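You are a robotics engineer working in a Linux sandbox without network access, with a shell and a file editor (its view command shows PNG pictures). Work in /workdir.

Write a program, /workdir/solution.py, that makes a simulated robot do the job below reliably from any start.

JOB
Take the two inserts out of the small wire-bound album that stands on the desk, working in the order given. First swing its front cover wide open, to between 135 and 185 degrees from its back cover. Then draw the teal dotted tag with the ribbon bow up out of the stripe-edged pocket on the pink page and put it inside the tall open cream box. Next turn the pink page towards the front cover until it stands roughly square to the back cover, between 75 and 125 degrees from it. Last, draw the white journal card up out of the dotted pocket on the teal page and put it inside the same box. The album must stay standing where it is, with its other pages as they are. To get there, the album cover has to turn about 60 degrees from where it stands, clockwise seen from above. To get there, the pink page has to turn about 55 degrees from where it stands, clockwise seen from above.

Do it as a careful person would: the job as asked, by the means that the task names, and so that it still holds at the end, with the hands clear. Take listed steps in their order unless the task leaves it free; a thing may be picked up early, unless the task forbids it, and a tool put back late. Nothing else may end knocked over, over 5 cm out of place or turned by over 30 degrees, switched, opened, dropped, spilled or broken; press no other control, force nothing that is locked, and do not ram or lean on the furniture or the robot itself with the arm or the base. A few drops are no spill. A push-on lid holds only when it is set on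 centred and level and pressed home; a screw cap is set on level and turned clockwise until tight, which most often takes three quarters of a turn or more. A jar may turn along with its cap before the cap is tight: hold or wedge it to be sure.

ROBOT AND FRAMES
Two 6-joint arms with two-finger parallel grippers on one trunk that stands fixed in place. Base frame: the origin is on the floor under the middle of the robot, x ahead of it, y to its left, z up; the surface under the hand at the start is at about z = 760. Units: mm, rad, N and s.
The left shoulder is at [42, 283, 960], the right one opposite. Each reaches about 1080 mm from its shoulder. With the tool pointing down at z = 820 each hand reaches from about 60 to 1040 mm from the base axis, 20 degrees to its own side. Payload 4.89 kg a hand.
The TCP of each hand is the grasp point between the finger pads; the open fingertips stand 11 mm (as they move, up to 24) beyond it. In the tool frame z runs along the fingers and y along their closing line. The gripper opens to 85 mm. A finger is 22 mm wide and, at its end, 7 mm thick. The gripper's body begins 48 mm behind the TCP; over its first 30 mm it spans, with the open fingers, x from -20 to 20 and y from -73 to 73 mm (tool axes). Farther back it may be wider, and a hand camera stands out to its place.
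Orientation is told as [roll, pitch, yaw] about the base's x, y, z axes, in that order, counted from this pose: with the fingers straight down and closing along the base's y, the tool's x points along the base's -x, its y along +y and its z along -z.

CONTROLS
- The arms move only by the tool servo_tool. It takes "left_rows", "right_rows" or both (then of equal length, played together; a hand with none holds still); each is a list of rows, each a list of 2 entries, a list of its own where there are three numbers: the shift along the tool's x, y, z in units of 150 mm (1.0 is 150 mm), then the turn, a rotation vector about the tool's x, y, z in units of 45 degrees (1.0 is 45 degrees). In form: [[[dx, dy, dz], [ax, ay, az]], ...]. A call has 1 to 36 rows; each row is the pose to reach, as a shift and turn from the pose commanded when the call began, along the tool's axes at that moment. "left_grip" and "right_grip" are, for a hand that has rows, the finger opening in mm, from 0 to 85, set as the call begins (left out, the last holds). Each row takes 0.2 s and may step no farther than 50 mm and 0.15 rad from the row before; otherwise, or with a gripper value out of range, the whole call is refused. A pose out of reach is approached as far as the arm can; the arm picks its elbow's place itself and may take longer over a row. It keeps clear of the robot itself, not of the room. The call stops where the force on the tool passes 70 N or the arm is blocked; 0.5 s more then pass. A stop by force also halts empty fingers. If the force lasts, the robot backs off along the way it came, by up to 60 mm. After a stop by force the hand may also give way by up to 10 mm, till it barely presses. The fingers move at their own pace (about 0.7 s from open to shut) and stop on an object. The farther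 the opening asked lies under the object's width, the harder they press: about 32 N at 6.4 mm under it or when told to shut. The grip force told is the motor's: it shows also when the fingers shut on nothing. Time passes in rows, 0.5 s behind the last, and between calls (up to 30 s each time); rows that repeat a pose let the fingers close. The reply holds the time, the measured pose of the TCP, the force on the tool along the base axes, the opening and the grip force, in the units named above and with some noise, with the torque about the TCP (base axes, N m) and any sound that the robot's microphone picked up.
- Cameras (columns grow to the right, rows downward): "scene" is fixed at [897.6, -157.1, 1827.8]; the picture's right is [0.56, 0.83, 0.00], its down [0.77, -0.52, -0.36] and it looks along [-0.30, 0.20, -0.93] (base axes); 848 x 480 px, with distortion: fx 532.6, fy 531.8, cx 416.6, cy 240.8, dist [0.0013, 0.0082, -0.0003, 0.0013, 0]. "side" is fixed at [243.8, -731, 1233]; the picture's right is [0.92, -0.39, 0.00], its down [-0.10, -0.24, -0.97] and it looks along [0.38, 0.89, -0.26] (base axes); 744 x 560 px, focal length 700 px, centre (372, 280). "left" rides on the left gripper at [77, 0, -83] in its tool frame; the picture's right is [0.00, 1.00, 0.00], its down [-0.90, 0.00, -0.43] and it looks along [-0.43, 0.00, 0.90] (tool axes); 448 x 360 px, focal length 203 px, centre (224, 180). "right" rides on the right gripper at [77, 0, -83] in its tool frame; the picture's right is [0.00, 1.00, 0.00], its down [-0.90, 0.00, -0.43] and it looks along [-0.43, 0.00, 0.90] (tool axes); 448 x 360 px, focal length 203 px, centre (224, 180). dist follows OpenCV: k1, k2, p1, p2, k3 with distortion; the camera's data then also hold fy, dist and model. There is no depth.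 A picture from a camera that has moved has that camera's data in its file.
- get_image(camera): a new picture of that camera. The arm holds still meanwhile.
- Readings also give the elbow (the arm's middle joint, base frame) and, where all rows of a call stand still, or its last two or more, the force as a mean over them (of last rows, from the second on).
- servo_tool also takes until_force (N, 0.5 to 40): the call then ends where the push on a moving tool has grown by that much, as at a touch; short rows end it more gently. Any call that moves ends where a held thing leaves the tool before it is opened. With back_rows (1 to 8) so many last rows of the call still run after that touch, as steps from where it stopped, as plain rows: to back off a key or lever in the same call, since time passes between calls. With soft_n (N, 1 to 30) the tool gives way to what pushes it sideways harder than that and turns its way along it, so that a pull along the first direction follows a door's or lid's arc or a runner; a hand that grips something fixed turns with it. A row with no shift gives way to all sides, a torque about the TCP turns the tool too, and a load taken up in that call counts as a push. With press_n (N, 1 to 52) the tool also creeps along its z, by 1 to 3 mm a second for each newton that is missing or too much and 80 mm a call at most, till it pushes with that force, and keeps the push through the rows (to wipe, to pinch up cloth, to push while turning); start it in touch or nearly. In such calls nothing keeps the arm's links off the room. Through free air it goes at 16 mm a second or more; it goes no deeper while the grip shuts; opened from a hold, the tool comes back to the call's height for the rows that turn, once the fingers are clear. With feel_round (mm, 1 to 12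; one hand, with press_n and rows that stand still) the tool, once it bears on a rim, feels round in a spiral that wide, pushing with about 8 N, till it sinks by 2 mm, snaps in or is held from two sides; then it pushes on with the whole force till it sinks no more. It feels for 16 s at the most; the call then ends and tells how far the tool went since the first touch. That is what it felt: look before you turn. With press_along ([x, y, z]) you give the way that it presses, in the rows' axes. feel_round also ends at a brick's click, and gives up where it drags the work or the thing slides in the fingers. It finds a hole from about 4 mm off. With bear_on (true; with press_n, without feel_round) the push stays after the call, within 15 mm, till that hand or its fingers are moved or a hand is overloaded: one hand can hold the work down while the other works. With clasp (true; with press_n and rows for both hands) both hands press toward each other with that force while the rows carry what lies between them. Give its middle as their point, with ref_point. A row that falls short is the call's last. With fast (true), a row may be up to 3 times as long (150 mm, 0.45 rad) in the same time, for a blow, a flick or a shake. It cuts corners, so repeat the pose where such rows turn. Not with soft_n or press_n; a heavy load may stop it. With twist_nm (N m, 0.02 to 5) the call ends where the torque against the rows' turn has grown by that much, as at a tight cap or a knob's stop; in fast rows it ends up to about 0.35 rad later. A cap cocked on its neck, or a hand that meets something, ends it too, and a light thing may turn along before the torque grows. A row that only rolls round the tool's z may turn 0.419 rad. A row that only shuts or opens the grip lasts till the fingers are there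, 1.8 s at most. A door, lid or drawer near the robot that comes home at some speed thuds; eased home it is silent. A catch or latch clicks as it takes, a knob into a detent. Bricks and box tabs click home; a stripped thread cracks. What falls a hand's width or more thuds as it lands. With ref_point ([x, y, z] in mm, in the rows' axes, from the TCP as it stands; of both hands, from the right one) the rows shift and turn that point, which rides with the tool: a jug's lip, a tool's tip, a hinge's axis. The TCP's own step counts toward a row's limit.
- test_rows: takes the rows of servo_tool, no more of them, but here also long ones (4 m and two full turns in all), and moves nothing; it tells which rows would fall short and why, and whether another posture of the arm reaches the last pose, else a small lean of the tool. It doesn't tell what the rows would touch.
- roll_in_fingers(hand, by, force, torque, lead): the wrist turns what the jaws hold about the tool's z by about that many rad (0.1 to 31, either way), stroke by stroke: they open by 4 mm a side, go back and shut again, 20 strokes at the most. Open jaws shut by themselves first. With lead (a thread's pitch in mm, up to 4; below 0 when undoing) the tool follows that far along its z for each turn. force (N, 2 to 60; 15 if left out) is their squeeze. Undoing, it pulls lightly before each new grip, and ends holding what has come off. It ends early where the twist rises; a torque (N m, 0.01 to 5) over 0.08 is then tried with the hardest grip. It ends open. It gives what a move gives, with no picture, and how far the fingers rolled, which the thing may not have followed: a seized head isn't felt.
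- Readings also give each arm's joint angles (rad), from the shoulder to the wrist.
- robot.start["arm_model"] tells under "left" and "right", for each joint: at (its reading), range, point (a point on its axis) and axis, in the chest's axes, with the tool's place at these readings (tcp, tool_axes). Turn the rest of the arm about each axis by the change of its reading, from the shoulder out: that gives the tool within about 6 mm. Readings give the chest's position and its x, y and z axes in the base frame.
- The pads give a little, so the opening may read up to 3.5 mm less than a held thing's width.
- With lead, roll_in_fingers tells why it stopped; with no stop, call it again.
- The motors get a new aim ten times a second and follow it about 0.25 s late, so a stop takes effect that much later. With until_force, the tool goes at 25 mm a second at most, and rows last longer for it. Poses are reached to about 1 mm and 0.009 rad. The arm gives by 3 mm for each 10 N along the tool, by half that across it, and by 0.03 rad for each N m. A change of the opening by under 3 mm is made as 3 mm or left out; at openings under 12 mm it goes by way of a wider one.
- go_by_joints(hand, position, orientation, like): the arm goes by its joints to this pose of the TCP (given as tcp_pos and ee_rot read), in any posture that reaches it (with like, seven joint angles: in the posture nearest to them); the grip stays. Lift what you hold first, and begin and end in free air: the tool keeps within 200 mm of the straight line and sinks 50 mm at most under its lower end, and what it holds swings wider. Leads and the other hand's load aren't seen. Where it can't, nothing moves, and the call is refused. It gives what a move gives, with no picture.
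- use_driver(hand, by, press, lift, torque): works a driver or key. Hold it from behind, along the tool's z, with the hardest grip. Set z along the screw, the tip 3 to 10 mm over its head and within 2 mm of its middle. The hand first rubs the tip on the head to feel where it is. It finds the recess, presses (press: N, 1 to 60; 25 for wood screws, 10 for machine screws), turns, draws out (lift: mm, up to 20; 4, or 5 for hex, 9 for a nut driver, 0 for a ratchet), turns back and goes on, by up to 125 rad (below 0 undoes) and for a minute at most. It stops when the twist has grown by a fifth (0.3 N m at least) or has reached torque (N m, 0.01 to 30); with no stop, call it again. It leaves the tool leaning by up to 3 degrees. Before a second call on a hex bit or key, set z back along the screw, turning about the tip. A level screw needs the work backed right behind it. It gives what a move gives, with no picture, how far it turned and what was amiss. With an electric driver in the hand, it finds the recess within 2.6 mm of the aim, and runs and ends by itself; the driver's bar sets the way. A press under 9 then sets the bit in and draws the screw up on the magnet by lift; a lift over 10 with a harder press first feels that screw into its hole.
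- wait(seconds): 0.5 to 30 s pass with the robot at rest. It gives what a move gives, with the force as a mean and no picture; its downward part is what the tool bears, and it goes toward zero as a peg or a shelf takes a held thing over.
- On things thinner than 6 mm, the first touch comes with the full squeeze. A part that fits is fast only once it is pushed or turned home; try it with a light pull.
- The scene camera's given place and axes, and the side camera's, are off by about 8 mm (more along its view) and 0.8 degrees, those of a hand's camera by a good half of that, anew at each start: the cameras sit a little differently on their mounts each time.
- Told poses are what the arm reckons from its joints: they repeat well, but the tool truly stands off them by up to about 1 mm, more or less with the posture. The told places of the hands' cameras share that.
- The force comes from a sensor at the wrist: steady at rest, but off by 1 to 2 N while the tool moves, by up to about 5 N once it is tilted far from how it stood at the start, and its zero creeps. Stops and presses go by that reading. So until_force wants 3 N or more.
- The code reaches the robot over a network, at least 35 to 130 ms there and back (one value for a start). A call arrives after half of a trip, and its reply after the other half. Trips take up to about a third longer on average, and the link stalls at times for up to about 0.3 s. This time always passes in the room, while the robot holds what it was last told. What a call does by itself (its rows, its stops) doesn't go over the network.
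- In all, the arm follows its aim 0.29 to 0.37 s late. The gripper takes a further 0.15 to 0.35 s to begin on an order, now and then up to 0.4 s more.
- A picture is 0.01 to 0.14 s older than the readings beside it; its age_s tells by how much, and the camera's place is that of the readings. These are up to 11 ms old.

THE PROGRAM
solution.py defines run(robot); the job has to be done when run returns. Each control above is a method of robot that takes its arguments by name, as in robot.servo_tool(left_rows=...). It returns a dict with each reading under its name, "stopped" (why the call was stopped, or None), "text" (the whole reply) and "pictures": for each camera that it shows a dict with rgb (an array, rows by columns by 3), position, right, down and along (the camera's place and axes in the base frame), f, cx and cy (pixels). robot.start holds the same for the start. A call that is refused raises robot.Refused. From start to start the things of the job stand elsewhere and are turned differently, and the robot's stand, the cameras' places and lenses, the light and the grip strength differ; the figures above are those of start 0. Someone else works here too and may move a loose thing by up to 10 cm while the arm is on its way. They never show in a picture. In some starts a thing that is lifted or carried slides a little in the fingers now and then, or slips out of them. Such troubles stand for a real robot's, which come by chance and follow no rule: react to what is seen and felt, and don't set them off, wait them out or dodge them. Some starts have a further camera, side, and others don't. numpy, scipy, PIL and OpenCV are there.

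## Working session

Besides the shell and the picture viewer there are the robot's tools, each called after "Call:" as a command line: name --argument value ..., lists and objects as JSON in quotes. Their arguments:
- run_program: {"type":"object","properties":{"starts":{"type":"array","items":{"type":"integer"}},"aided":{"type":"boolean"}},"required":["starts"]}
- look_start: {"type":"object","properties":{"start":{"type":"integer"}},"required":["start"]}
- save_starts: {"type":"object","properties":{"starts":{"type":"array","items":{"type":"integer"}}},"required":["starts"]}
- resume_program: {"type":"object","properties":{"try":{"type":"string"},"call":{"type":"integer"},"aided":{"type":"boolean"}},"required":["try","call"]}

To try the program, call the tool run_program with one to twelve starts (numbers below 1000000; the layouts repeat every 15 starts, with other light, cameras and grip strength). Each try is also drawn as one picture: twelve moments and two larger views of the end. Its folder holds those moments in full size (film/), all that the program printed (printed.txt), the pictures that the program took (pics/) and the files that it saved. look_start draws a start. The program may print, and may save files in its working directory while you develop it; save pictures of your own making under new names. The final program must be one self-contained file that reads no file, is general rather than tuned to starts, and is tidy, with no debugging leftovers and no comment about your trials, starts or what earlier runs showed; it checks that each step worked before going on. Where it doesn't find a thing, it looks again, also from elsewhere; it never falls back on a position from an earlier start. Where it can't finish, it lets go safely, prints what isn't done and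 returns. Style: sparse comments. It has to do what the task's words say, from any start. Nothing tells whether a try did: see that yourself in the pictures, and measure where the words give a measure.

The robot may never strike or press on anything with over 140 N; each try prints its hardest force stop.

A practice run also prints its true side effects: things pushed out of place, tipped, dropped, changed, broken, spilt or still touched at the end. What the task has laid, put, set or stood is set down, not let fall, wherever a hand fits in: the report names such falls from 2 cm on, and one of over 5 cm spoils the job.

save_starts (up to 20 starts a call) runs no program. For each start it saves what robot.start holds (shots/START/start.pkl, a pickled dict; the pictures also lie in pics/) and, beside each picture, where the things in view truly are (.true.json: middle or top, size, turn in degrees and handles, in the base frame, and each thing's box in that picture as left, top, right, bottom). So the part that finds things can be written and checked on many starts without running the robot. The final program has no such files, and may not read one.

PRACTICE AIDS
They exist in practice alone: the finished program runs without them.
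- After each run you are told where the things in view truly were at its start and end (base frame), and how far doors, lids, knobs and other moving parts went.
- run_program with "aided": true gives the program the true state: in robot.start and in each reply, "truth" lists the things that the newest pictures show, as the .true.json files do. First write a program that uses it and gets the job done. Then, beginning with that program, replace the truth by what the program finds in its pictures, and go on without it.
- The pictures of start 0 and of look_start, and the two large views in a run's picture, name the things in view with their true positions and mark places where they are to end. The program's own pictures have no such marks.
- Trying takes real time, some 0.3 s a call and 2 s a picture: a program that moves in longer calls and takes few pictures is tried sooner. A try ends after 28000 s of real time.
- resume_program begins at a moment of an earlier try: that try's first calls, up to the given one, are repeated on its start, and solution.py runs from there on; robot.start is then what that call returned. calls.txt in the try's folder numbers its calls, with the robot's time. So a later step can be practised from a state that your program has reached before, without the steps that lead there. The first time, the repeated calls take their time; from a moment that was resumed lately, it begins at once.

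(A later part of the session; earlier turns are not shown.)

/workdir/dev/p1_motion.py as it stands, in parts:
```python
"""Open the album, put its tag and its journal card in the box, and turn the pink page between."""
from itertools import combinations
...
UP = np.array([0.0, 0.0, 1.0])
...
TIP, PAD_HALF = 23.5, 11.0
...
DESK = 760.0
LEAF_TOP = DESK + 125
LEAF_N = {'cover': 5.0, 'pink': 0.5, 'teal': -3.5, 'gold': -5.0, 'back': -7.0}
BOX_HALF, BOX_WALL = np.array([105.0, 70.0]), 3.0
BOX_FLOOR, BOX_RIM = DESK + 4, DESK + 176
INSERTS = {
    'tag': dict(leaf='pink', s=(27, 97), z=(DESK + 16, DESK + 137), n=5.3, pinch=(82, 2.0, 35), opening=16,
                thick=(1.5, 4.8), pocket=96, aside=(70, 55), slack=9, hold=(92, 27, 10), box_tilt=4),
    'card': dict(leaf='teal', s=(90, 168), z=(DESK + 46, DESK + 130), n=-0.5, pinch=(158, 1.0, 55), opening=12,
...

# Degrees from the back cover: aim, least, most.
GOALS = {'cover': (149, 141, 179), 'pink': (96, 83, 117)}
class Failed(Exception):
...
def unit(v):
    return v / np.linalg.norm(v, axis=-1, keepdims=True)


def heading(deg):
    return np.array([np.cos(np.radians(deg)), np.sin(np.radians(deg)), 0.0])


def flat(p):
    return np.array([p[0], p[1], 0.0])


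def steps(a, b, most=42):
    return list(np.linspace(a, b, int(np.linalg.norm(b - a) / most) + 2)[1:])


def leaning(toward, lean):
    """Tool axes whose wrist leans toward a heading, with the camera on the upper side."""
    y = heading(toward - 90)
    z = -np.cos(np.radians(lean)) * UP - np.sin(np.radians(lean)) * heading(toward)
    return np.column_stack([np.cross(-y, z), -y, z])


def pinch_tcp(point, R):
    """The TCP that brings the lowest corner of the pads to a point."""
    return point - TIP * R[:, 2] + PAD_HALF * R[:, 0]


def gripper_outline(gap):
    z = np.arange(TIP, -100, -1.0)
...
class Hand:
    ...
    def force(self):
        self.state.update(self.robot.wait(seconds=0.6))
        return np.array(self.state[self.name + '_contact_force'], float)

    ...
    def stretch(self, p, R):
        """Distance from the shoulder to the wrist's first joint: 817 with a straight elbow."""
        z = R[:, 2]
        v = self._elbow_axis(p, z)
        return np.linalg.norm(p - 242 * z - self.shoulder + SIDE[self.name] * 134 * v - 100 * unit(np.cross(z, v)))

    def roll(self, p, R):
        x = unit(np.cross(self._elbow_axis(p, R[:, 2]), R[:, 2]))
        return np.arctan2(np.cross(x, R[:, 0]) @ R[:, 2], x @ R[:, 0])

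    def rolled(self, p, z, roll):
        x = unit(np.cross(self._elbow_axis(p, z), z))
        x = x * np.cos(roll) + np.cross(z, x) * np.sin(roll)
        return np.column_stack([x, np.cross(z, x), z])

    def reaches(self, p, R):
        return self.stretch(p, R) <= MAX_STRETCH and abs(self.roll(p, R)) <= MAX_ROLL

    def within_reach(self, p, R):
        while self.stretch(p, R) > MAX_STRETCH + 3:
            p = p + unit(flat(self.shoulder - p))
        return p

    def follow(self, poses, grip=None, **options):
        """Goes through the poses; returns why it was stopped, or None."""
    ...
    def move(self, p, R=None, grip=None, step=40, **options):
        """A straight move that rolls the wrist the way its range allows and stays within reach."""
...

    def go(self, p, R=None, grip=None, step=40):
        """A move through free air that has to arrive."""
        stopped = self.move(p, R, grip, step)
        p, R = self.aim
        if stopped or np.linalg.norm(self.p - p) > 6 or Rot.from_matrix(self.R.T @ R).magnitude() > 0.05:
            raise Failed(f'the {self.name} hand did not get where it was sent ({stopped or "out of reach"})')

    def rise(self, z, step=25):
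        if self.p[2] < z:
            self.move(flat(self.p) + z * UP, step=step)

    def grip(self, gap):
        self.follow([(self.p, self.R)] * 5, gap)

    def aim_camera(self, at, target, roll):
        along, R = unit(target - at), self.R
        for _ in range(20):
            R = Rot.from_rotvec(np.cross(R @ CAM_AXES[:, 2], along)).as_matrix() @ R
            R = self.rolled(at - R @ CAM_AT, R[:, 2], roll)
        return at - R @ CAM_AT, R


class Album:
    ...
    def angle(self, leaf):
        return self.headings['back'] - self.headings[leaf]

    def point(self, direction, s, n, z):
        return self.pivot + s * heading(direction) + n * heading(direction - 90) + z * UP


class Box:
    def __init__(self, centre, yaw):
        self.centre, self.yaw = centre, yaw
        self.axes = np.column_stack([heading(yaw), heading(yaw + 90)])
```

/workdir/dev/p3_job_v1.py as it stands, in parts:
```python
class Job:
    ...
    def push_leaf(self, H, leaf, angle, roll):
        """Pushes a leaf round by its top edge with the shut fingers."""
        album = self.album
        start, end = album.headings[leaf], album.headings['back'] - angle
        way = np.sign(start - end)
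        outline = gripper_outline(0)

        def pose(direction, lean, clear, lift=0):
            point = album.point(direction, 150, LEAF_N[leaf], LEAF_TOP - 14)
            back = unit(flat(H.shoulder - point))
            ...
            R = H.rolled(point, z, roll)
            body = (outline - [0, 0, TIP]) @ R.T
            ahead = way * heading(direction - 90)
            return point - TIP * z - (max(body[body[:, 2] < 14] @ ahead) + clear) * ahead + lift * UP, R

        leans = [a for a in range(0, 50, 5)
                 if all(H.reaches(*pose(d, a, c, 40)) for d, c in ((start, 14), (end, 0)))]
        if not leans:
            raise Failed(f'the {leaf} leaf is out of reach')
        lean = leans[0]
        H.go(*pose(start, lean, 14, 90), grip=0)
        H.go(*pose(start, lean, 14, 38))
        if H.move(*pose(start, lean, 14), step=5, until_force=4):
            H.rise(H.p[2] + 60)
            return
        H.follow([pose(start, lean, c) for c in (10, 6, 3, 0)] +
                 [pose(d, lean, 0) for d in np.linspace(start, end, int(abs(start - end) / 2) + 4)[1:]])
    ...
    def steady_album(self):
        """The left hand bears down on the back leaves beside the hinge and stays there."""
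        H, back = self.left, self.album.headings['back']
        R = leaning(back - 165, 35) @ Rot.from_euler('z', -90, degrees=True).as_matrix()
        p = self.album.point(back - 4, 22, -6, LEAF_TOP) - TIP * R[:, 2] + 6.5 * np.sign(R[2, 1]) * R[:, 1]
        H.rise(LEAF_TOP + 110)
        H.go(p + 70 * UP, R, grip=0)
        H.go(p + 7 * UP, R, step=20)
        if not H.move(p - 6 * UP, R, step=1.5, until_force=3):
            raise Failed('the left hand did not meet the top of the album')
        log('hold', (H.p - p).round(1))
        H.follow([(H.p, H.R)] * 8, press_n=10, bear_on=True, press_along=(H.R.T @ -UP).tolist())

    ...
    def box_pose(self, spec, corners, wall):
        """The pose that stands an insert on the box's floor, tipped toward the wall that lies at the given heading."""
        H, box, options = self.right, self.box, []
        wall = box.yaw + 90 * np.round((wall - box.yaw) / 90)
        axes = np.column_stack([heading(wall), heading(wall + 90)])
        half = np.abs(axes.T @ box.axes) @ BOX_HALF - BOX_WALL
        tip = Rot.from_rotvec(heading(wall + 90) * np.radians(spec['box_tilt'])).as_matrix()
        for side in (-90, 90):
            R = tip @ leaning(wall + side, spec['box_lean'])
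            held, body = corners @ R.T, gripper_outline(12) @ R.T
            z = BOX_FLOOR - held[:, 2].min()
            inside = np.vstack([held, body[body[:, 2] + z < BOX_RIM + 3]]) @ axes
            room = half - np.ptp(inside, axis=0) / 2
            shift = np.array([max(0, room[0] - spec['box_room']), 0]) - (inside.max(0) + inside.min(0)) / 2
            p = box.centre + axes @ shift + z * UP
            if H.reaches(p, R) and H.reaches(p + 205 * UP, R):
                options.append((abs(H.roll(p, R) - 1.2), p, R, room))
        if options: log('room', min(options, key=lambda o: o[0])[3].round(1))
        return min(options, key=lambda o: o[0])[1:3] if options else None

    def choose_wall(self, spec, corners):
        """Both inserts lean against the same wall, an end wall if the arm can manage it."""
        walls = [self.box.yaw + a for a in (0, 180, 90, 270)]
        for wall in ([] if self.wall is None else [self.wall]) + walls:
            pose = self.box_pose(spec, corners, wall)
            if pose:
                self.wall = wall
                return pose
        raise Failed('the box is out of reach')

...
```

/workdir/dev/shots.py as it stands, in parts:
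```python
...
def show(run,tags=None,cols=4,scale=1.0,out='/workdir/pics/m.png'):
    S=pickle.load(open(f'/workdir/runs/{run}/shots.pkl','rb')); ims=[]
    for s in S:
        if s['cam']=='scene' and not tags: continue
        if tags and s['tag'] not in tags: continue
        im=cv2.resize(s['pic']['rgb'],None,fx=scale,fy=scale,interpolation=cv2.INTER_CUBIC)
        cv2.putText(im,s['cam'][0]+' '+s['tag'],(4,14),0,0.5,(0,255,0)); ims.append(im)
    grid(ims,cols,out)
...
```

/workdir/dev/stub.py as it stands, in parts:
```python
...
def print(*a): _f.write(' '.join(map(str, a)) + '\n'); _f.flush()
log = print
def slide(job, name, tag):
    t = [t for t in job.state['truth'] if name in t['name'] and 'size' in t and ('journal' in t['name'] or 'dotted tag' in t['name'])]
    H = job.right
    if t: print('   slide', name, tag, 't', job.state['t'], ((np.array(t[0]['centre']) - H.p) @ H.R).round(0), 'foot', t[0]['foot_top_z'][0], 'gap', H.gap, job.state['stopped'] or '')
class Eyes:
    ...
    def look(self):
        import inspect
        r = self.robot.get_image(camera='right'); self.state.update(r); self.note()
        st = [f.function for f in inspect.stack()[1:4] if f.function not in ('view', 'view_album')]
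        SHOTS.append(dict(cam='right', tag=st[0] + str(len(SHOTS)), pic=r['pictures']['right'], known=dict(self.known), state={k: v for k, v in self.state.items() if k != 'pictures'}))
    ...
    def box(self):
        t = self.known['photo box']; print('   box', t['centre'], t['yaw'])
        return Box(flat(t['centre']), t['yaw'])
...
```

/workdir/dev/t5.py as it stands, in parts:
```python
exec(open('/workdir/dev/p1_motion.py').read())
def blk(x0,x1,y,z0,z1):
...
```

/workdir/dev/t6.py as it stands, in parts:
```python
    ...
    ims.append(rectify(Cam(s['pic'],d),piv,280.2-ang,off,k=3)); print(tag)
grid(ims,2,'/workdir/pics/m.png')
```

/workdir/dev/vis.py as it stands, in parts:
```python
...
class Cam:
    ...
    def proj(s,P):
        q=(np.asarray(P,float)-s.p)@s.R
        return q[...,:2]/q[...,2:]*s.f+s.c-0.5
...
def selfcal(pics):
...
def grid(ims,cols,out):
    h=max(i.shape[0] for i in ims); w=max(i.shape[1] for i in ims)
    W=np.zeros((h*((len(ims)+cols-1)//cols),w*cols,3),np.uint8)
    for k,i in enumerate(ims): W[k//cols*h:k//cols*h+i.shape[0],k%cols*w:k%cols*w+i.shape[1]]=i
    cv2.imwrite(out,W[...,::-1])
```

```bash
cd /workdir && python3 - <<'E'
s=open('dev/p1_motion.py').read()
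a=s.index("INSERTS = {"); b=s.index("# Degrees from the back cover")
s=s[:a]+'''
# An insert is placed by its outer bottom corner (s, z); a hold is (inward of that corner, up from it, wrist lean).
TAG = dict(name='tag', leaf='pink', size=(70, 121), corner=(97, DESK + 16), n=3.2, mouth=DESK + 112,
           strip=(9, 110.2, 28), opening=16, thick=(1.5, 4.8), box_lean=25, box_tilt=3)
CARD = dict(name='card', leaf='teal', size=(78, 84), corner=(168, DESK + 46), n=-0.5, mouth=DESK + 99,
            strip=(10, 80, 55), opening=12, thick=(0.5, 1.9), box_lean=10, box_tilt=0,
            pocket=(86, 174), propped=42, deep=(48, 64, 57))

'''+s[b:]
a=s.index("def steps("); b=s.index("def leaning(")
s=s[:a]+s[b:]
s=s.replace('''def pinch_tcp(point, R):
    """The TCP that brings the lowest corner of the pads to a point."""
    return point - TIP * R[:, 2] + PAD_HALF * R[:, 0]


''','')
s=s.replace('''class Box:''','''class Sheet:
    """An insert in the plane of its page, tilted outward about its outer bottom corner."""

    def __init__(self, album, spec, corner=None, tilt=0):
        self.direction = album.headings[spec['leaf']]
        s, z = corner or spec['corner']
        self.origin = album.point(self.direction, s, spec['n'], z)
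        out, cos, sin = heading(self.direction), np.cos(np.radians(tilt)), np.sin(np.radians(tilt))
        self.axes = np.array([sin * UP - cos * out, cos * UP + sin * out])
        self.corners = self.origin + (np.array([[0, 0], [1, 0], [0, 1], [1, 1]]) * spec['size']) @ self.axes

    def hold(self, inward, up, lean, twist=0):
        """The pose that brings the lowest corner of the pads to a point of the insert."""
        R = leaning(self.direction - twist, lean)
        return self.origin + np.array([inward, up]) @ self.axes - TIP * R[:, 2] + PAD_HALF * R[:, 0], R


class Box:''')
s=s.replace('''    def point(self, direction, s, n, z):''','''    def turned(self, leaf, by):
        return Album(self.pivot, {**self.headings, leaf: self.headings[leaf] - by})

    def point(self, direction, s, n, z):''')
s=s.replace('''    def go(self, p''','''    def go(self, p''')
open('dev/p1_motion.py','w').write(s)
E
cat > dev/p3_job.py <<'E'


def between(keys, counts):
    """Evenly spaced values from each key to the next."""
    return [v for a, b, n in zip(keys, keys[1:], counts) for v in np.linspace(a, b, n + 1)[1:]]


def tag_path(album):
    s, z = TAG['corner']
    return [Sheet(album, TAG, (s, h)).hold(*TAG['strip']) for h in np.arange(z, TAG['mouth'] + 18, 5)]


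def propping_path(album):
    """Lifts the card, tips it and rests its bottom edge on the pocket's inner end, one corner staying inside."""
    (s, z), top, (inward, up, lean) = CARD['corner'], CARD['mouth'] - 13, CARD['strip']
    rest = [CARD['pocket'][0], CARD['mouth']] + 62 * heading(-24)[:2]
    keys = [(s, z, 0, 0), (s, top - 8, 0, 0), (s, top, 15, 15), (s - 22, top, 15, 15), (*rest, 24, 17)]
    return [Sheet(album, CARD, (s, z), tilt).hold(inward, up, lean + turn)
            for s, z, tilt, turn in keys[:1] + between(keys, (7, 4, 5, 5))]


def propped_card(album, lift=0, turn=0):
    """The card standing on a corner between the two ends of its pocket."""
    (inner, outer), (cos, sin, _) = CARD['pocket'], heading(CARD['propped'])
    corner = inner + (outer - inner) * cos * cos, CARD['mouth'] - (outer - inner) * cos * sin + lift
    return Sheet(album, CARD, corner, CARD['propped'] + turn)


def card_path(album):
    inward, up, lean = CARD['deep']
    keys = [(0, 0), (20, 0), (60, 12)]
    return [propped_card(album, lift, turn).hold(inward, up, lean + turn) for lift, turn in keys[:1] + between(keys, (4, 8))]


class Job:
    def __init__(self, robot):
        self.state = dict(robot.start)
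        self.left, self.right = Hand(robot, self.state, 'left'), Hand(robot, self.state, 'right')
        self.eyes = Eyes(robot, self.state)
        self.album = self.box = self.carried = None
        self.steadied = False

    # Looking

    def view(self, at, target, roll):
        H = self.right
        H.move(*H.aim_camera(at, target, roll), grip=85)
        return self.eyes.look()

    def view_album(self, angle, r, z, roll, aim=80):
        direction = self.album.headings['back'] - angle
        return self.view(self.album.point(direction, r, 0, z), self.album.point(direction, aim, 0, LEAF_TOP - 65), roll)

    def survey(self):
        self.left.move(np.array([500, 340, 1150.0]))
        self.view(np.array([470, -330, 1260.0]), np.array([600, -260, DESK]), 0.5)
        self.view(np.array([560, -60, 1280.0]), np.array([720, -20, DESK]), 0)
        self.album, self.box = self.eyes.album(), self.eyes.box()
        self.view_album(50, 270, 1100, -0.5, aim=20)
        self.view_album(70, 240, 1085, 0.5, aim=30)
        self.view_album(35, 200, 1110, 1.4)
        self.view_album(80, 170, 1112, 2.3)
        self.view_album(20, 130, 1105, 2.3, aim=110)
        self.album = self.eyes.album()

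    def measure_album(self):
        self.right.rise(LEAF_TOP + 100)
        self.view_album(75, 190, 1112, 2.4, aim=90)
        self.view_album(20, 165, 1108, 1.9, aim=110)
        self.album = self.eyes.album()

    # Turning leaves

    def push_leaf(self, H, leaf, angle):
        """Pushes a leaf round by its top edge with the shut fingers."""
        album = self.album
        start, end = album.headings[leaf], album.headings['back'] - angle
        way = np.sign(start - end)
        outline = gripper_outline(0)

        def pose(direction, lean, clear, lift=0):
            point = album.point(direction, 150, LEAF_N[leaf], LEAF_TOP - 14)
            back = unit(flat(H.shoulder - point))
            z = -np.cos(np.radians(lean)) * UP - np.sin(np.radians(lean)) * back
            R = H.rolled(point, z, 0 if H is self.left else np.pi / 2)
            body = (outline - [0, 0, TIP]) @ R.T
            ahead = way * heading(direction - 90)
            return point - TIP * z - (max(body[body[:, 2] < 14] @ ahead) + clear) * ahead + lift * UP, R

        lean = next((a for a in range(0, 50, 5)
                     if H.reaches(*pose(start, a, 14, 40)) and H.reaches(*pose(end, a, 0, 40))), None)
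        if lean is None:
            raise Failed(f'the {leaf} leaf is out of reach')
        H.go(*pose(start, lean, 14, 90), grip=0)
        H.go(*pose(start, lean, 14, 38))
        if not H.move(*pose(start, lean, 14), step=5, until_force=4):
            H.follow([pose(start, lean, c) for c in (10, 6, 3, 0)] +
                     [pose(d, lean, 0) for d in between((start, end), [int(abs(start - end) / 2) + 3])])
            H.follow([pose(end, lean, c) for c in (4, 10)])
        H.rise(LEAF_TOP + 120)

    def turn_leaf(self, leaf, aim, least, most):
        for _ in range(4):
            if least <= self.album.angle(leaf) <= most:
                return
            if leaf == 'cover':
                self.right.back_off(150, 70)
                self.release_album()
                self.push_leaf(self.left, leaf, aim)
                self.left.move(self.left.p + 40 * UP + 120 * heading(170))
            else:
                self.push_leaf(self.right, leaf, aim)
            self.measure_album()
        if not least <= self.album.angle(leaf) <= most:
            raise Failed(f'the {leaf} leaf stands at {self.album.angle(leaf):.0f} degrees')

    def steady_album(self):
        """The left hand bears down on the back leaves beside the hinge and stays there."""
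        H = self.left
        for _ in range(3):
            back = self.album.headings['back']
            R = leaning(back - 165, 35) @ Rot.from_euler('z', -90, degrees=True).as_matrix()
            p = self.album.point(back - 4, 22, -6, LEAF_TOP) - TIP * R[:, 2] + 6.5 * np.sign(R[2, 1]) * R[:, 1]
            self.right.back_off(60, 30)
            H.rise(LEAF_TOP + 110)
            H.go(p + 70 * UP, R, grip=0)
            H.go(p + 7 * UP, R, step=20)
            self.steadied = bool(H.move(p - 6 * UP, R, step=1.5, until_force=3))
            log('hold', (H.p - p).round(1))
            if self.steadied:
                H.follow([(H.p, H.R)] * 8, press_n=10, bear_on=True, press_along=(H.R.T @ -UP).tolist())
            else:
                H.rise(LEAF_TOP + 110)
                H.back_off(150, 50)
            self.measure_album()
            if self.steadied:
                return
        raise Failed('the left hand did not meet the top of the album')

    def release_album(self):
        if self.steadied:
            self.steadied = False
            self.left.move(self.left.p + 8 * UP, step=1.5)
            self.left.rise(LEAF_TOP + 110)
            self.left.back_off(220, 100)

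    # Drawing the inserts

    def holds(self, spec):
        return spec['thick'][0] < self.right.gap < spec['thick'][1]

    def settle(self, spec, rest):
        """Shifts the shut fingers across the page till the insert no longer presses on its pocket."""
        H, start = self.right, self.right.p
        front = heading(self.album.headings[spec['leaf']] - 90)
        for _ in range(3):
            push = (H.force() - rest) @ front
            log('null', push.round(2))
            if abs(push) < 0.7:
                break
            H.move(H.p + np.clip(push / 1.3, -2, 2) * front)
        self.album = Album(self.album.pivot + (H.p - start) @ front * front, self.album.headings)

    def pinch_strip(self, spec, paths):
        """Pinches the strip of an insert that shows above its page; returns how far above the plan, or None."""
        H, leaf, (inward, up, lean) = self.right, spec['leaf'], spec['strip']
        twist = next((a for a in range(26) if H.reaches(*Sheet(self.album, spec).hold(inward, up + 10, lean, a))), None)
        give = next((a for a in np.arange(0, 14, 0.5) if all(
            H.reaches(*pose) for path in paths for pose in path(self.album.turned(leaf, a)))), None)
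        if twist is None or give is None:
            raise Failed(f'the {spec["name"]} is out of reach')
        log(spec['name'], 'twist', twist, 'give', give)
        give, twist, above = (give, twist, 0) if give > 1.5 or twist > 2 else (0, 0, 0)

        def pose(height, turn=0, askew=None):
            return Sheet(self.album.turned(leaf, turn), spec).hold(inward, up + height, lean, twist if askew is None else askew)

        if np.linalg.norm(H.p - pose(0)[0]) > 100:
            H.go(*pose(110), grip=spec['opening'])
            H.go(*pose(50)); self.eyes.look()
        for _ in range(7):
            H.grip(spec['opening'])
            if H.p[2] > pose(25)[0][2]:
                H.move(*pose(20), step=5, until_force=3)
            if H.move(*pose(above), step=2.5, until_force=3):
                log('touch', (H.p - pose(0)[0]).round(1))
                return None
            rest = H.force()
            H.grip(0)
            log('shut', above, H.gap, (H.p - H.aim[0]).round(1))
            if H.gap > spec['thick'][0] and give + twist > 0:
                # With the pads askew the insert binds, so its page gives a little toward the arm.
                H.follow([pose(above, give * k, twist * (1 - k)) for k in np.linspace(0, 1, 11)[1:]])
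                self.album, give, twist = self.album.turned(leaf, give), 0, 0
            elif self.holds(spec):
                self.settle(spec, rest)
                return above
            else:
                above += 1.0 if H.gap > spec['thick'][0] else -1.6
                if above < -4:
                    break
        return None

    def lift(self, spec, path, above=0):
        """Follows a path with a pinched insert; tells whether it is still held at the end."""
        H = self.right
        stopped = H.follow([(H.within_reach(p + above * UP, R), R) for p, R in path[1:]], until_force=5)
        slide(self, spec['name'], 'lifted')
        if stopped and self.holds(spec):
            H.move(*path[0], step=5, until_force=3)
        return not stopped and self.holds(spec)

    def look_again(self, spec):
        self.right.grip(spec['opening'])
        self.measure_album()

    def draw_tag(self):
        for _ in range(12):
            above = self.pinch_strip(TAG, [tag_path])
            if above is None:
                self.look_again(TAG)
                continue
            corners = (Sheet(self.album, TAG).corners - self.right.p) @ self.right.R
            slide(self, 'tag', 'pinched')
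            if self.lift(TAG, tag_path(self.album), above):
                return corners
        raise Failed('the tag did not come out')

    def pinch_propped_card(self):
        H, (p, R) = self.right, card_path(self.album)[0]
        H.grip(CARD['opening'])
        if np.linalg.norm(H.p - p) > 100:
            H.go(p + 110 * UP, R)
            H.go(p + 50 * UP, R)
        if H.move(p, R, step=4, until_force=3):
            log('touch deep', (H.p - p).round(1))
            return False
        rest = H.force()
        H.grip(0)
        slide(self, 'card', 'deep')
        if self.holds(CARD):
            self.settle(CARD, rest)
        return self.holds(CARD)

    def draw_card(self):
        """Too little of the card shows to carry it by, so it is first propped up in its pocket and taken again."""
        moved = False
        for _ in range(16):
            if moved and self.pinch_propped_card():
                corners = (propped_card(self.album).corners - self.right.p) @ self.right.R
                if self.lift(CARD, card_path(self.album)):
                    return corners
                continue
            above = self.pinch_strip(CARD, [propping_path, card_path])
            if above is None:
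                self.look_again(CARD)
            else:
                moved = True
                slide(self, 'card', 'pinched')
                self.right.follow([(self.right.within_reach(p + above * UP, R), R)
                                   for p, R in propping_path(self.album)[1:]], until_force=5)
                slide(self, 'card', 'propped')
        raise Failed('the card did not come out')

    # Putting them in the box

    def box_pose(self, spec, corners):
        """The pose that stands an insert across the middle of the box's floor, clear of the walls."""
        H, box, options = self.right, self.box, []
        for side in (-90, 90):
            R = Rot.from_rotvec(heading(box.yaw + 90) * np.radians(spec['box_tilt'])).as_matrix()
            R = R @ leaning(box.yaw + side, spec['box_lean'])
            held, body = corners @ R.T, gripper_outline(12) @ R.T
            z = BOX_FLOOR - held[:, 2].min()
            inside = np.vstack([held, body[body[:, 2] + z < BOX_RIM + 5]]) @ box.axes
            p = box.centre - box.axes @ (inside.max(0) + inside.min(0)) / 2 + z * UP
            if H.reaches(p, R) and H.reaches(p + 205 * UP, R):
                options.append((abs(H.roll(p, R) - 1.2), p, R, BOX_HALF - 3 - np.ptp(inside, axis=0) / 2))
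        if not options:
            raise Failed('the box is out of reach')
        log('room', min(options, key=lambda o: o[0])[3].round(1), 'roll', round(H.roll(*min(options, key=lambda o: o[0])[1:3]), 2))
        return min(options, key=lambda o: o[0])[1:3]

    def check_held(self, spec):
        slide(self, spec['name'], 'check')
        if not self.holds(spec):
            self.carried = None
            raise Failed(f'the {spec["name"]} fell out of the fingers')

    def stand_down(self, z):
        """Lowers the carried insert till it bears on something; tells whether it did so before the tool got to z."""
        H = self.right
        rest = H.force()
        H.move(flat(H.p) + z * UP, step=1.5, until_force=3)
        for _ in range(8):
            f = H.force() - rest
            log('floor', round(H.p[2] - z, 1), f.round(1))
            if f[2] > 1.2:
                return True
            H.move(H.p - 0.7 * UP)
        return False

    def put_in_box(self, spec, corners):
        H, above = self.right, (BOX_RIM + 40 - BOX_FLOOR) * UP
        self.carried = corners
        H.rise(BOX_RIM + 35 + np.linalg.norm(corners, axis=1).max(), step=30)
        self.check_held(spec)
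        for _ in range(6):
            p, R = self.box_pose(spec, corners)
            H.move(p + above, R)
            self.check_held(spec)
            self.eyes.look()
            self.box = self.eyes.box()
            p, R = self.box_pose(spec, corners)
            if np.linalg.norm(flat(H.p - p)) > 15:
                continue
            H.go(p + above, R)
            if not H.move(p + 25 * UP, R, step=5, until_force=4) and self.stand_down(p[2] - 10):
                slide(self, spec['name'], 'floor')
                H.grip(12)
                self.carried = None
                H.move(flat(H.p) + (p + above)[2] * UP, step=20)
                self.eyes.look(); log('   after', [(t['name'], t['centre'], t['tilt']) for t in self.state['truth'] if t['name'] in ('dotted tag', 'journal card', 'photo box')])
                return
            log('early touch', (H.p - p).round(1))
            self.check_held(spec)
            H.rise((p + above)[2], step=15)
        raise Failed(f'the {spec["name"]} did not get down to the floor of the box')

    def work(self):
        self.survey()
        teal = self.album.angle('teal')
        self.turn_leaf('cover', *GOALS['cover'])
        self.steady_album()
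        self.put_in_box(TAG, self.draw_tag())
        self.measure_album()
        self.turn_leaf('pink', *GOALS['pink'])
        self.put_in_box(CARD, self.draw_card())
        self.measure_album()
        self.turn_leaf('teal', teal, 0, teal + 3)
        self.release_album()
        self.measure_album()
E
python3 - <<'E'
s=open('/workdir/dev/p1_motion.py').read()
s=s.replace('''    def grip(self, gap):
        self.follow([(self.p, self.R)] * 5, gap)
''','''    def back_off(self, by, up):
        self.move(self.p + by * unit(flat(self.shoulder - self.p)) + up * UP)

    def grip(self, gap):
        if abs(self.gap - gap) > 1 or gap == 0:
            self.follow([(self.p, self.R)] * 5, gap)
''')
open('/workdir/dev/p1_motion.py','w').write(s)
E
cat dev/p1_motion.py dev/p3_job.py dev/stub.py > solution.py; cat > dev/t7.py <<'E'
exec(open('/workdir/dev/p1_motion.py').read()+open('/workdir/dev/p3_job.py').read())
H=Hand(None,{},'right')
for px,py in ((978,130),(928,180),(928,130),(928,80),(878,180)):
    A=Album(np.array([px,py,0.]),dict(teal=273.6,pink=235.2,back=280.2))
    print(px,py,[next((a for a in np.arange(0,25,.5) if all(H.reaches(*q) for q in path(A.turned(l,a)))),None) for l,path in (('teal',propping_path),('teal',card_path),('pink',tag_path))],
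     next((a for a in range(26) if H.reaches(*Sheet(A, CARD).hold(10, 90, 55, a))), None))
for path in (propping_path,card_path):
    P=path(A); print([ (round(np.linalg.norm(a[0]-b[0]),1), round(Rot.from_matrix(a[1].T@b[1]).magnitude(),2)) for a,b in zip(P,P[1:])])
E
python3 dev/t7.py | sed 's/np.float64//g'
```

```text
978 130 [(7.5), (8.0), (8.0)] 14
928 180 [(1.5), (2.0), (0.0)] 2
928 130 [(0.0), (0.0), (0.0)] 0
928 80 [(0.0), (0.0), (0.0)] 0
878 180 [(0.0), (0.0), (0.0)] 0
[((4.6), 0.0), ((4.6), 0.0), ((4.6), 0.0), ((4.6), 0.0), ((4.6), 0.0), ((4.6), 0.0), ((4.6), 0.0), ((6.9), 0.07), ((6.8), 0.07), ((6.6), 0.07), ((6.5), 0.07), ((4.4), 0.0), ((4.4), 0.0), ((4.4), 0.0), ((4.4), 0.0), ((4.4), 0.0), ((3.5), 0.01), ((3.6), 0.01), ((3.7), 0.01), ((3.7), 0.01), ((3.8), 0.01)]
[((5.0), 0.0), ((5.0), 0.0), ((5.0), 0.0), ((5.0), 0.0), ((5.2), 0.03), ((5.1), 0.03), ((5.0), 0.03), ((5.0), 0.03), ((4.9), 0.03), ((4.8), 0.03), ((4.7), 0.03), ((4.7), 0.03)]
```

```bash
cd /workdir && cat > dev/t7.py <<'E'
exec(open('/workdir/dev/p1_motion.py').read()+open('/workdir/dev/p3_job.py').read())
H=Hand(None,{},'right')
A=Album(np.array([978,130,0.]),dict(teal=273.6,pink=235.2,back=280.2))
for inward in (9,5):
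  for lean in (28,30,32,35):
    TAG['strip']=(inward,110.2,lean)
    P=tag_path(A)
    p,R=P[0]
    print(inward,lean,[round(H.stretch(*P[i])) for i in (0,10,16,19,-1)], 'block z in box', (p+R@np.array([-55,0,-84]))[2]-12)
E
python3 dev/t7.py; grep -n "block\|camera" dev/t5.py | head
```

```text
9 28 [795, 805, 812, 816, 820] block z in box 948.4601174697555
9 30 [788, 797, 804, 808, 812] block z in box 945.2977309068272
9 32 [781, 790, 797, 801, 805] block z in box 942.0487227105548
9 35 [771, 780, 786, 790, 793] block z in box 937.0214815616207
5 28 [792, 801, 809, 813, 817] block z in box 948.4601174697555
5 30 [785, 794, 801, 805, 809] block z in box 945.2977309068272
5 32 [778, 787, 793, 797, 801] block z in box 942.0487227105548
5 35 [768, 776, 783, 786, 790] block z in box 937.0214815616207
```

```bash
cd /workdir && sed -i 's/strip=(9, 110.2, 28)/strip=(8, 110.2, 32)/; s/box_lean=25, box_tilt=3/box_lean=30, box_tilt=3/' dev/p1_motion.py && python3 - <<'E'
s=open('/workdir/dev/stub.py').read()
s=s.replace("t[0]['foot_top_z'][0], 'gap', H.gap, job.state['stopped'] or '')","t[0]['foot_top_z'][0], 'tilt', t[0]['tilt'], 'gap', H.gap, (job.state['stopped'] or '').replace('(right hand)', '')[11:50])")
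open('/workdir/dev/stub.py','w').write(s)
E
cat dev/p1_motion.py dev/p3_job.py dev/stub.py > solution.py; python3 -c "import solution"; rm -f log.txt
```

```text
(no output)
```

Call:
run_program --starts '[14,4,6]' --aided true

```text
start 14: the program ran to its end; ended at 235 s after 126 calls; force stops 0; side effects: none; picture: runs/026_start14/film.png
truly, at the start (base frame, mm): album cover middle [876.0, 135.0, 822.0], turned to 100.0 degrees (shut 0.0, open 194.0); dotted tag middle [940.0, 80.0, 840.0], turned -125.0 degrees; photo box middle [540.0, -432.0, 848.0], turned 95.0 degrees; pink page middle [925.0, 55.0, 820.0], turned to 45.0 degrees (shut 0.0, open 186.0); journal card middle [987.0, 1.0, 848.0], turned -86.0 degrees
truly, at the end (base frame, mm): album cover middle [912.0, 208.0, 822.0], turned to 147.7 degrees (shut 0.0, open 194.0); dotted tag middle [541.0, -395.0, 766.0], turned 8.0 degrees; photo box middle [540.0, -432.0, 848.0], turned 95.0 degrees; pink page middle [886.0, 125.0, 820.0], turned to 96.7 degrees (shut 0.0, open 186.0); journal card middle [538.0, -386.0, 766.0], turned -175.0 degrees; scrapbook layout middle [1105.0, -85.0, 913.0], turned -90.0 degrees; teal page middle [985.0, 31.0, 823.0], turned to 7.8 degrees (shut 0.0, open 182.0); gold dotted page middle [996.0, 34.0, 826.0], turned to 2.7 degrees (shut 0.0, open 178.0); scrapbook album middle [994.0, 38.0, 822.0], turned -90.0 degrees; clips drawer middle [1271.0, 10.0, 1009.0], slid to -0.0 (shut 0.0, open 240.0); lid middle [1046.0, -340.0, 856.0], turned -112.0 degrees; twine drawer middle [1271.0, 10.0, 908.0], slid to 0.0 (shut 0.0, open 240.0); brads drawer middle [1271.0, -152.0, 1009.0], slid to -0.0 (shut 0.0, open 240.0);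 pencil middle [1200.0, 80.0, 1194.0], turned -84.0 degrees; gold drawer middle [1271.0, 10.0, 1109.0], slid to 0.0 (shut 0.0, open 240.0); glue stick middle [1210.0, -60.0, 1231.0], turned -90.0 degrees
truly, parts that move: album cover turns from 0 (shut) to 194 (open) degrees: 100 at the start, 100 to 147.9 on the way, 147.7 at the end; pink page turns from 0 (shut) to 186 (open) degrees: 45 at the start, 45 to 96.7 on the way, 96.7 at the end; teal page turns from 0 (shut) to 182 (open) degrees: 6.8 at the start, 6.6 to 15.4 on the way, 7.8 at the end; gold dotted page turns from 0 (shut) to 178 (open) degrees: 3.2 at the start, 2.7 to 3.2 on the way, 2.7 at the end; clips drawer slides from 0 (shut) to 240 (open) mm: -0 at the start, -0 to -0 on the way, -0 at the end; gold drawer slides from 0 (shut) to 240 (open) mm: 0 at the start, 0 to 0 on the way, 0 at the end; twine drawer slides from 0 (shut) to 240 (open) mm: 0 at the start, 0 to 0 on the way, 0 at the end; brads drawer slides from 0 (shut) to 240 (open) mm: -0 at the start, -0 to -0 on the way, -0 at the end

start 4: the program ran to its end; ended at 201 s after 111 calls; force stops 0; side effects: none; picture: runs/026_start4/film.png
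truly, at the start (base frame, mm): album cover middle [826.0, 85.0, 822.0], turned to 100.0 degrees (shut 0.0, open 194.0); dotted tag middle [890.0, 30.0, 840.0], turned -125.0 degrees; photo box middle [582.0, -358.0, 848.0], turned 38.0 degrees; pink page middle [875.0, 5.0, 820.0], turned to 45.0 degrees (shut 0.0, open 186.0); journal card middle [937.0, -49.0, 848.0], turned -86.0 degrees
truly, at the end (base frame, mm): album cover middle [863.0, 159.0, 822.0], turned to 148.3 degrees (shut 0.0, open 194.0); dotted tag middle [605.0, -326.0, 766.0], turned -43.0 degrees; photo box middle [582.0, -358.0, 848.0], turned 38.0 degrees; pink page middle [836.0, 74.0, 820.0], turned to 96.2 degrees (shut 0.0, open 186.0); journal card middle [618.0, -330.0, 766.0], turned -52.0 degrees; scrapbook layout middle [1055.0, -135.0, 913.0], turned -90.0 degrees; teal page middle [936.0, -18.0, 823.0], turned to 7.3 degrees (shut 0.0, open 182.0); gold dotted page middle [946.0, -16.0, 826.0], turned to 2.8 degrees (shut 0.0, open 178.0); scrapbook album middle [945.0, -12.0, 822.0], turned -90.0 degrees; clips drawer middle [1221.0, -40.0, 1009.0], slid to -0.0 (shut 0.0, open 240.0); twine drawer middle [1221.0, -40.0, 908.0], slid to 0.0 (shut 0.0, open 240.0); lid middle [996.0, -390.0, 856.0], turned -112.0 degrees; brads drawer middle [1221.0, -202.0, 1009.0], slid to -0.0 (shut 0.0, open 240.0); pencil middle [1150.0, 30.0, 1194.0], turned -84.0 degrees; gold drawer middle [1221.0, -40.0, 1109.0], slid to 0.0 (shut 0.0, open 240.0); metal table lamp middle [950.0, 384.0, 1081.0], turned -90.0 degrees
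truly, parts that move: album cover turns from 0 (shut) to 194 (open) degrees: 100 at the start, 100 to 148.5 on the way, 148.3 at the end; pink page turns from 0 (shut) to 186 (open) degrees: 45 at the start, 45 to 96.2 on the way, 96.2 at the end; teal page turns from 0 (shut) to 182 (open) degrees: 6.8 at the start, 6.5 to 7.3 on the way, 7.3 at the end; gold dotted page turns from 0 (shut) to 178 (open) degrees: 3.2 at the start, 2.8 to 3.2 on the way, 2.8 at the end; clips drawer slides from 0 (shut) to 240 (open) mm: -0 at the start, -0 to -0 on the way, -0 at the end; gold drawer slides from 0 (shut) to 240 (open) mm: 0 at the start, 0 to 0 on the way, 0 at the end; twine drawer slides from 0 (shut) to 240 (open) mm: 0 at the start, 0 to 0 on the way, 0 at the end; brads drawer slides from 0 (shut) to 240 (open) mm: -0 at the start, -0 to -0 on the way, -0 at the end

start 6: the program ran to its end; ended at 202 s after 111 calls; force stops 0; side effects: none; picture: runs/026_start6/film.png
truly, at the start (base frame, mm): album cover middle [826.0, 185.0, 822.0], turned to 100.0 degrees (shut 0.0, open 194.0); dotted tag middle [890.0, 130.0, 840.0], turned -125.0 degrees; photo box middle [574.0, -240.0, 848.0], turned -4.0 degrees; pink page middle [875.0, 105.0, 820.0], turned to 45.0 degrees (shut 0.0, open 186.0); journal card middle [937.0, 51.0, 848.0], turned -86.0 degrees; lamp shade middle [950.0, 484.0, 1289.0], turned to 0.0 degrees (shut 0.0, open 360.0)
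truly, at the end (base frame, mm): album cover middle [862.0, 259.0, 822.0], turned to 148.1 degrees (shut 0.0, open 194.0); dotted tag middle [614.0, -226.0, 766.0], turned -85.0 degrees; photo box middle [574.0, -240.0, 848.0], turned -4.0 degrees; pink page middle [836.0, 174.0, 820.0], turned to 96.2 degrees (shut 0.0, open 186.0); journal card middle [620.0, -242.0, 766.0], turned -94.0 degrees; scrapbook layout middle [1055.0, -35.0, 913.0], turned -90.0 degrees; teal page middle [935.0, 82.0, 823.0], turned to 7.5 degrees (shut 0.0, open 182.0); gold dotted page middle [946.0, 84.0, 826.0], turned to 2.9 degrees (shut 0.0, open 178.0); scrapbook album middle [944.0, 88.0, 822.0], turned -90.0 degrees; clips drawer middle [1221.0, 60.0, 1009.0], slid to -0.0 (shut 0.0, open 240.0); twine drawer middle [1221.0, 60.0, 908.0], slid to 0.0 (shut 0.0, open 240.0); brads drawer middle [1221.0, -102.0, 1009.0], slid to -0.0 (shut 0.0, open 240.0); lid middle [996.0, -290.0, 856.0], turned -112.0 degrees; pencil middle [1150.0, 130.0, 1194.0], turned -84.0 degrees; gold drawer middle [1221.0, 60.0, 1109.0], slid to 0.0 (shut 0.0, open 240.0); pearls drawer middle [1221.0, -102.0, 908.0], slid to 0.0 (shut 0.0, open 240.0)
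truly, parts that move: album cover turns from 0 (shut) to 194 (open) degrees: 100 at the start, 100 to 148.1 on the way, 148.1 at the end; pink page turns from 0 (shut) to 186 (open) degrees: 45 at the start, 45 to 96.2 on the way, 96.2 at the end; lamp shade turns from 0 (shut) to 360 (open) degrees: 0 at the start, 0 to 0 on the way, 0 at the end; teal page turns from 0 (shut) to 182 (open) degrees: 6.8 at the start, 6.6 to 8.7 on the way, 7.5 at the end; gold dotted page turns from 0 (shut) to 178 (open) degrees: 3.2 at the start, 2.9 to 3.2 on the way, 2.9 at the end; clips drawer slides from 0 (shut) to 240 (open) mm: -0 at the start, -0 to -0 on the way, -0 at the end; gold drawer slides from 0 (shut) to 240 (open) mm: 0 at the start, 0 to 0 on the way, 0 at the end; twine drawer slides from 0 (shut) to 240 (open) mm: 0 at the start, 0 to 0 on the way, 0 at the end
```

```bash
cd /workdir && for s in 14 4 6; do grep -v "^   T\|^   box\|^floor\|after" runs/026_start$s/log.txt | cut -c1-130; echo; done
```

```text
hold [ 0.4 -0.2 -0.5]
tag twist 0 give 0.0
shut 0 3.5 [-0.3  0.2 -0.3]
null -0.12
   slide tag pinched t 71.9 [-13.  -0.  76.] foot 776.0 tilt 1 gap 3.5 
   slide tag lifted t 78.0 [-13.  -1.  76.] foot 886.0 tilt 1 gap 3.5 
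   slide tag check t 79.5 [-17.  -2.  78.] foot 979.0 tilt 5 gap 3.2 
room [44.  11.2] roll -0.24
   slide tag check t 84.0 [-21.  -3.  79.] foot 966.0 tilt 11 gap 3.2 
room [44.  11.2] roll -0.24
   slide tag floor t 101.6 [-20.  -3.  78.] foot 764.0 tilt 11 gap 3.2 
card twist 13 give 8.0
shut 0 1.9 [-0.1  0.4  0.8]
shut 0 1.3 [ 0.   0.3 -0.3]
null -0.2
   slide card pinched t 156.8 [-25.   0.  69.] foot 806.0 tilt 0 gap 1.3 
   slide card propped t 162.0 [-23.   0.  69.] foot 834.0 tilt 19 gap 1.3 
   slide card deep t 169.6 [-25.  -0.  44.] foot 816.0 tilt 41 gap 1.3 
null -0.02
   slide card lifted t 173.9 [-24.   0.  44.] foot 874.0 tilt 53 gap 1.3 
   slide card check t 175.4 [-25.   0.  44.] foot 981.0 tilt 53 gap 1.3 
room [36.6 19.4] roll 2.74
   slide card check t 180.2 [-30.  -0.  50.] foot 966.0 tilt 4 gap 1.3 
room [36.6 19.4] roll 2.74
   slide card floor t 198.7 [-29.  -0.  50.] foot 765.0 tilt 4 gap 1.3 

hold [ 0.5  0.4 -0.6]
tag twist 0 give 0.0
shut 0 3.1 [-0.5 -0.5  0.5]
null 0.34
   slide tag pinched t 69.2 [-13.  -0.  78.] foot 776.0 tilt 1 gap 3.1 
   slide tag lifted t 74.3 [-13.  -0.  78.] foot 884.0 tilt 1 gap 3.1 
   slide tag check t 75.9 [-13.  -1.  78.] foot 984.0 tilt 2 gap 3.1 
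room [44.6 11.1] roll 0.58
   slide tag check t 79.0 [-18.  -3.  80.] foot 970.0 tilt 10 gap 3.1 
room [44.6 11.1] roll 0.58
   slide tag floor t 97.1 [-18.  -4.  79.] foot 764.0 tilt 10 gap 3.1 
card twist 0 give 0.0
shut 0 1.4 [-0.2 -0.  -0.2]
null -0.3
   slide card pinched t 140.9 [-26.   0.  69.] foot 806.0 tilt 1 gap 1.4 
   slide card propped t 146.1 [-23.  -0.  70.] foot 833.0 tilt 21 gap 1.4 
   slide card deep t 153.9 [-25.   0.  43.] foot 815.0 tilt 41 gap 1.4 
null -0.34
   slide card lifted t 158.3 [-25.   1.  43.] foot 874.0 tilt 52 gap 1.4 
   slide card check t 159.9 [-24.   0.  43.] foot 980.0 tilt 52 gap 1.4 
room [36.6 19.2] roll 0.73
   slide card check t 163.8 [-27.   0.  46.] foot 974.0 tilt 6 gap 1.4 
room [36.6 19.2] roll 0.73
   slide card floor t 182.3 [-27.  -0.  46.] foot 765.0 tilt 6 gap 1.4 

hold [-0.3 -0.1 -0.9]
tag twist 0 give 0.0
shut 0 3.2 [ 0.1  0.2 -0.3]
null 0.53
   slide tag pinched t 69.9 [-12.  -0.  77.] foot 776.0 tilt 1 gap 3.2 
   slide tag lifted t 75.1 [-12.  -1.  77.] foot 885.0 tilt 1 gap 3.6 
   slide tag check t 76.6 [-12.  -1.  77.] foot 985.0 tilt 1 gap 3.6 
room [43.4 11. ] roll 1.46
   slide tag check t 79.9 [-13.  -1.  77.] foot 974.0 tilt 5 gap 3.6 
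room [43.4 11. ] roll 1.46
   slide tag floor t 98.9 [-13.  -2.  77.] foot 764.0 tilt 5 gap 3.6 
card twist 2 give 1.5
shut 0 1.2 [-0.1  0.2 -0.2]
null -0.21
   slide card pinched t 142.3 [-25.   1.  69.] foot 806.0 tilt 1 gap 1.2 
   slide card propped t 147.5 [-23.  -0.  70.] foot 834.0 tilt 20 gap 1.2 
   slide card deep t 155.7 [-25.   1.  43.] foot 816.0 tilt 39 gap 1.2 
null -0.59
   slide card lifted t 160.1 [-25.  -0.  44.] foot 875.0 tilt 52 gap 1.2 
   slide card check t 161.6 [-25.  -1.  43.] foot 981.0 tilt 52 gap 1.2 
room [36.6 18.9] roll 1.69
   slide card check t 164.6 [-24.   0.  43.] foot 976.0 tilt 8 gap 1.2 
room [36.6 18.9] roll 1.69
   slide card floor t 183.3 [-25.  -0.  43.] foot 765.0 tilt 7 gap 1.2 
```

```bash
cd /workdir && cat > dev/t8.py <<'E'
import sys,pickle; sys.path.insert(0,'/workdir/dev')
from vis import *
run=sys.argv[1]; tags=[int(a) for a in sys.argv[2].split(',')]
S=pickle.load(open(f'/workdir/runs/{run}/shots.pkl','rb'))
R=[s for s in S if s['cam']=='right']
print([s['tag'] for s in R])
import io,contextlib
with contextlib.redirect_stdout(io.StringIO()): d=selfcal([s['pic'] for s in R[:8]])
print(d)
ims=[]
for i in tags:
    s=R[i]; piv=np.array(s['known']['album cover']['pivot'],float)
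    k=2
    X,Y=np.meshgrid(np.arange(-215,50,1/k),np.arange(150,-205,-1/k))
    P=np.stack([X+piv[0],Y+piv[1],0*X+885],-1)
    uv=Cam(s['pic'],d).proj(P).astype(np.float32)
    im=cv2.remap(s['pic']['rgb'],uv[...,0],uv[...,1],cv2.INTER_CUBIC)
    im=(255*np.clip(im/np.percentile(im,99.5),0,1)**0.8).astype(np.uint8)
    cv2.drawMarker(im,(215*k,150*k),(0,255,0),0,8)
    cv2.putText(im,s['tag'],(4,14),0,0.5,(0,255,0)); ims.append(im)
grid(ims,3,'/workdir/pics/m.png')
E
python3 dev/t8.py 026_start14 3,5,6,7,15,16
```

```text
['start', 'survey4', 'survey5', 'survey6', 'survey7', 'survey8', 'survey9', 'survey10', 'measure_album11', 'measure_album12', 'measure_album13', 'measure_album14', 'pinch_strip15', 'put_in_box16', 'put_in_box17', 'measure_album18', 'measure_album19', 'measure_album20', 'measure_album21', 'put_in_box22', 'put_in_box23', 'measure_album24', 'measure_album25', 'measure_album26', 'measure_album27', 'measure_album28', 'measure_album29']
[-1.24781840e+00  5.35023745e+00  1.16279843e+00 -5.61699955e-03
 -5.46605561e-03  2.34669740e-03]
```

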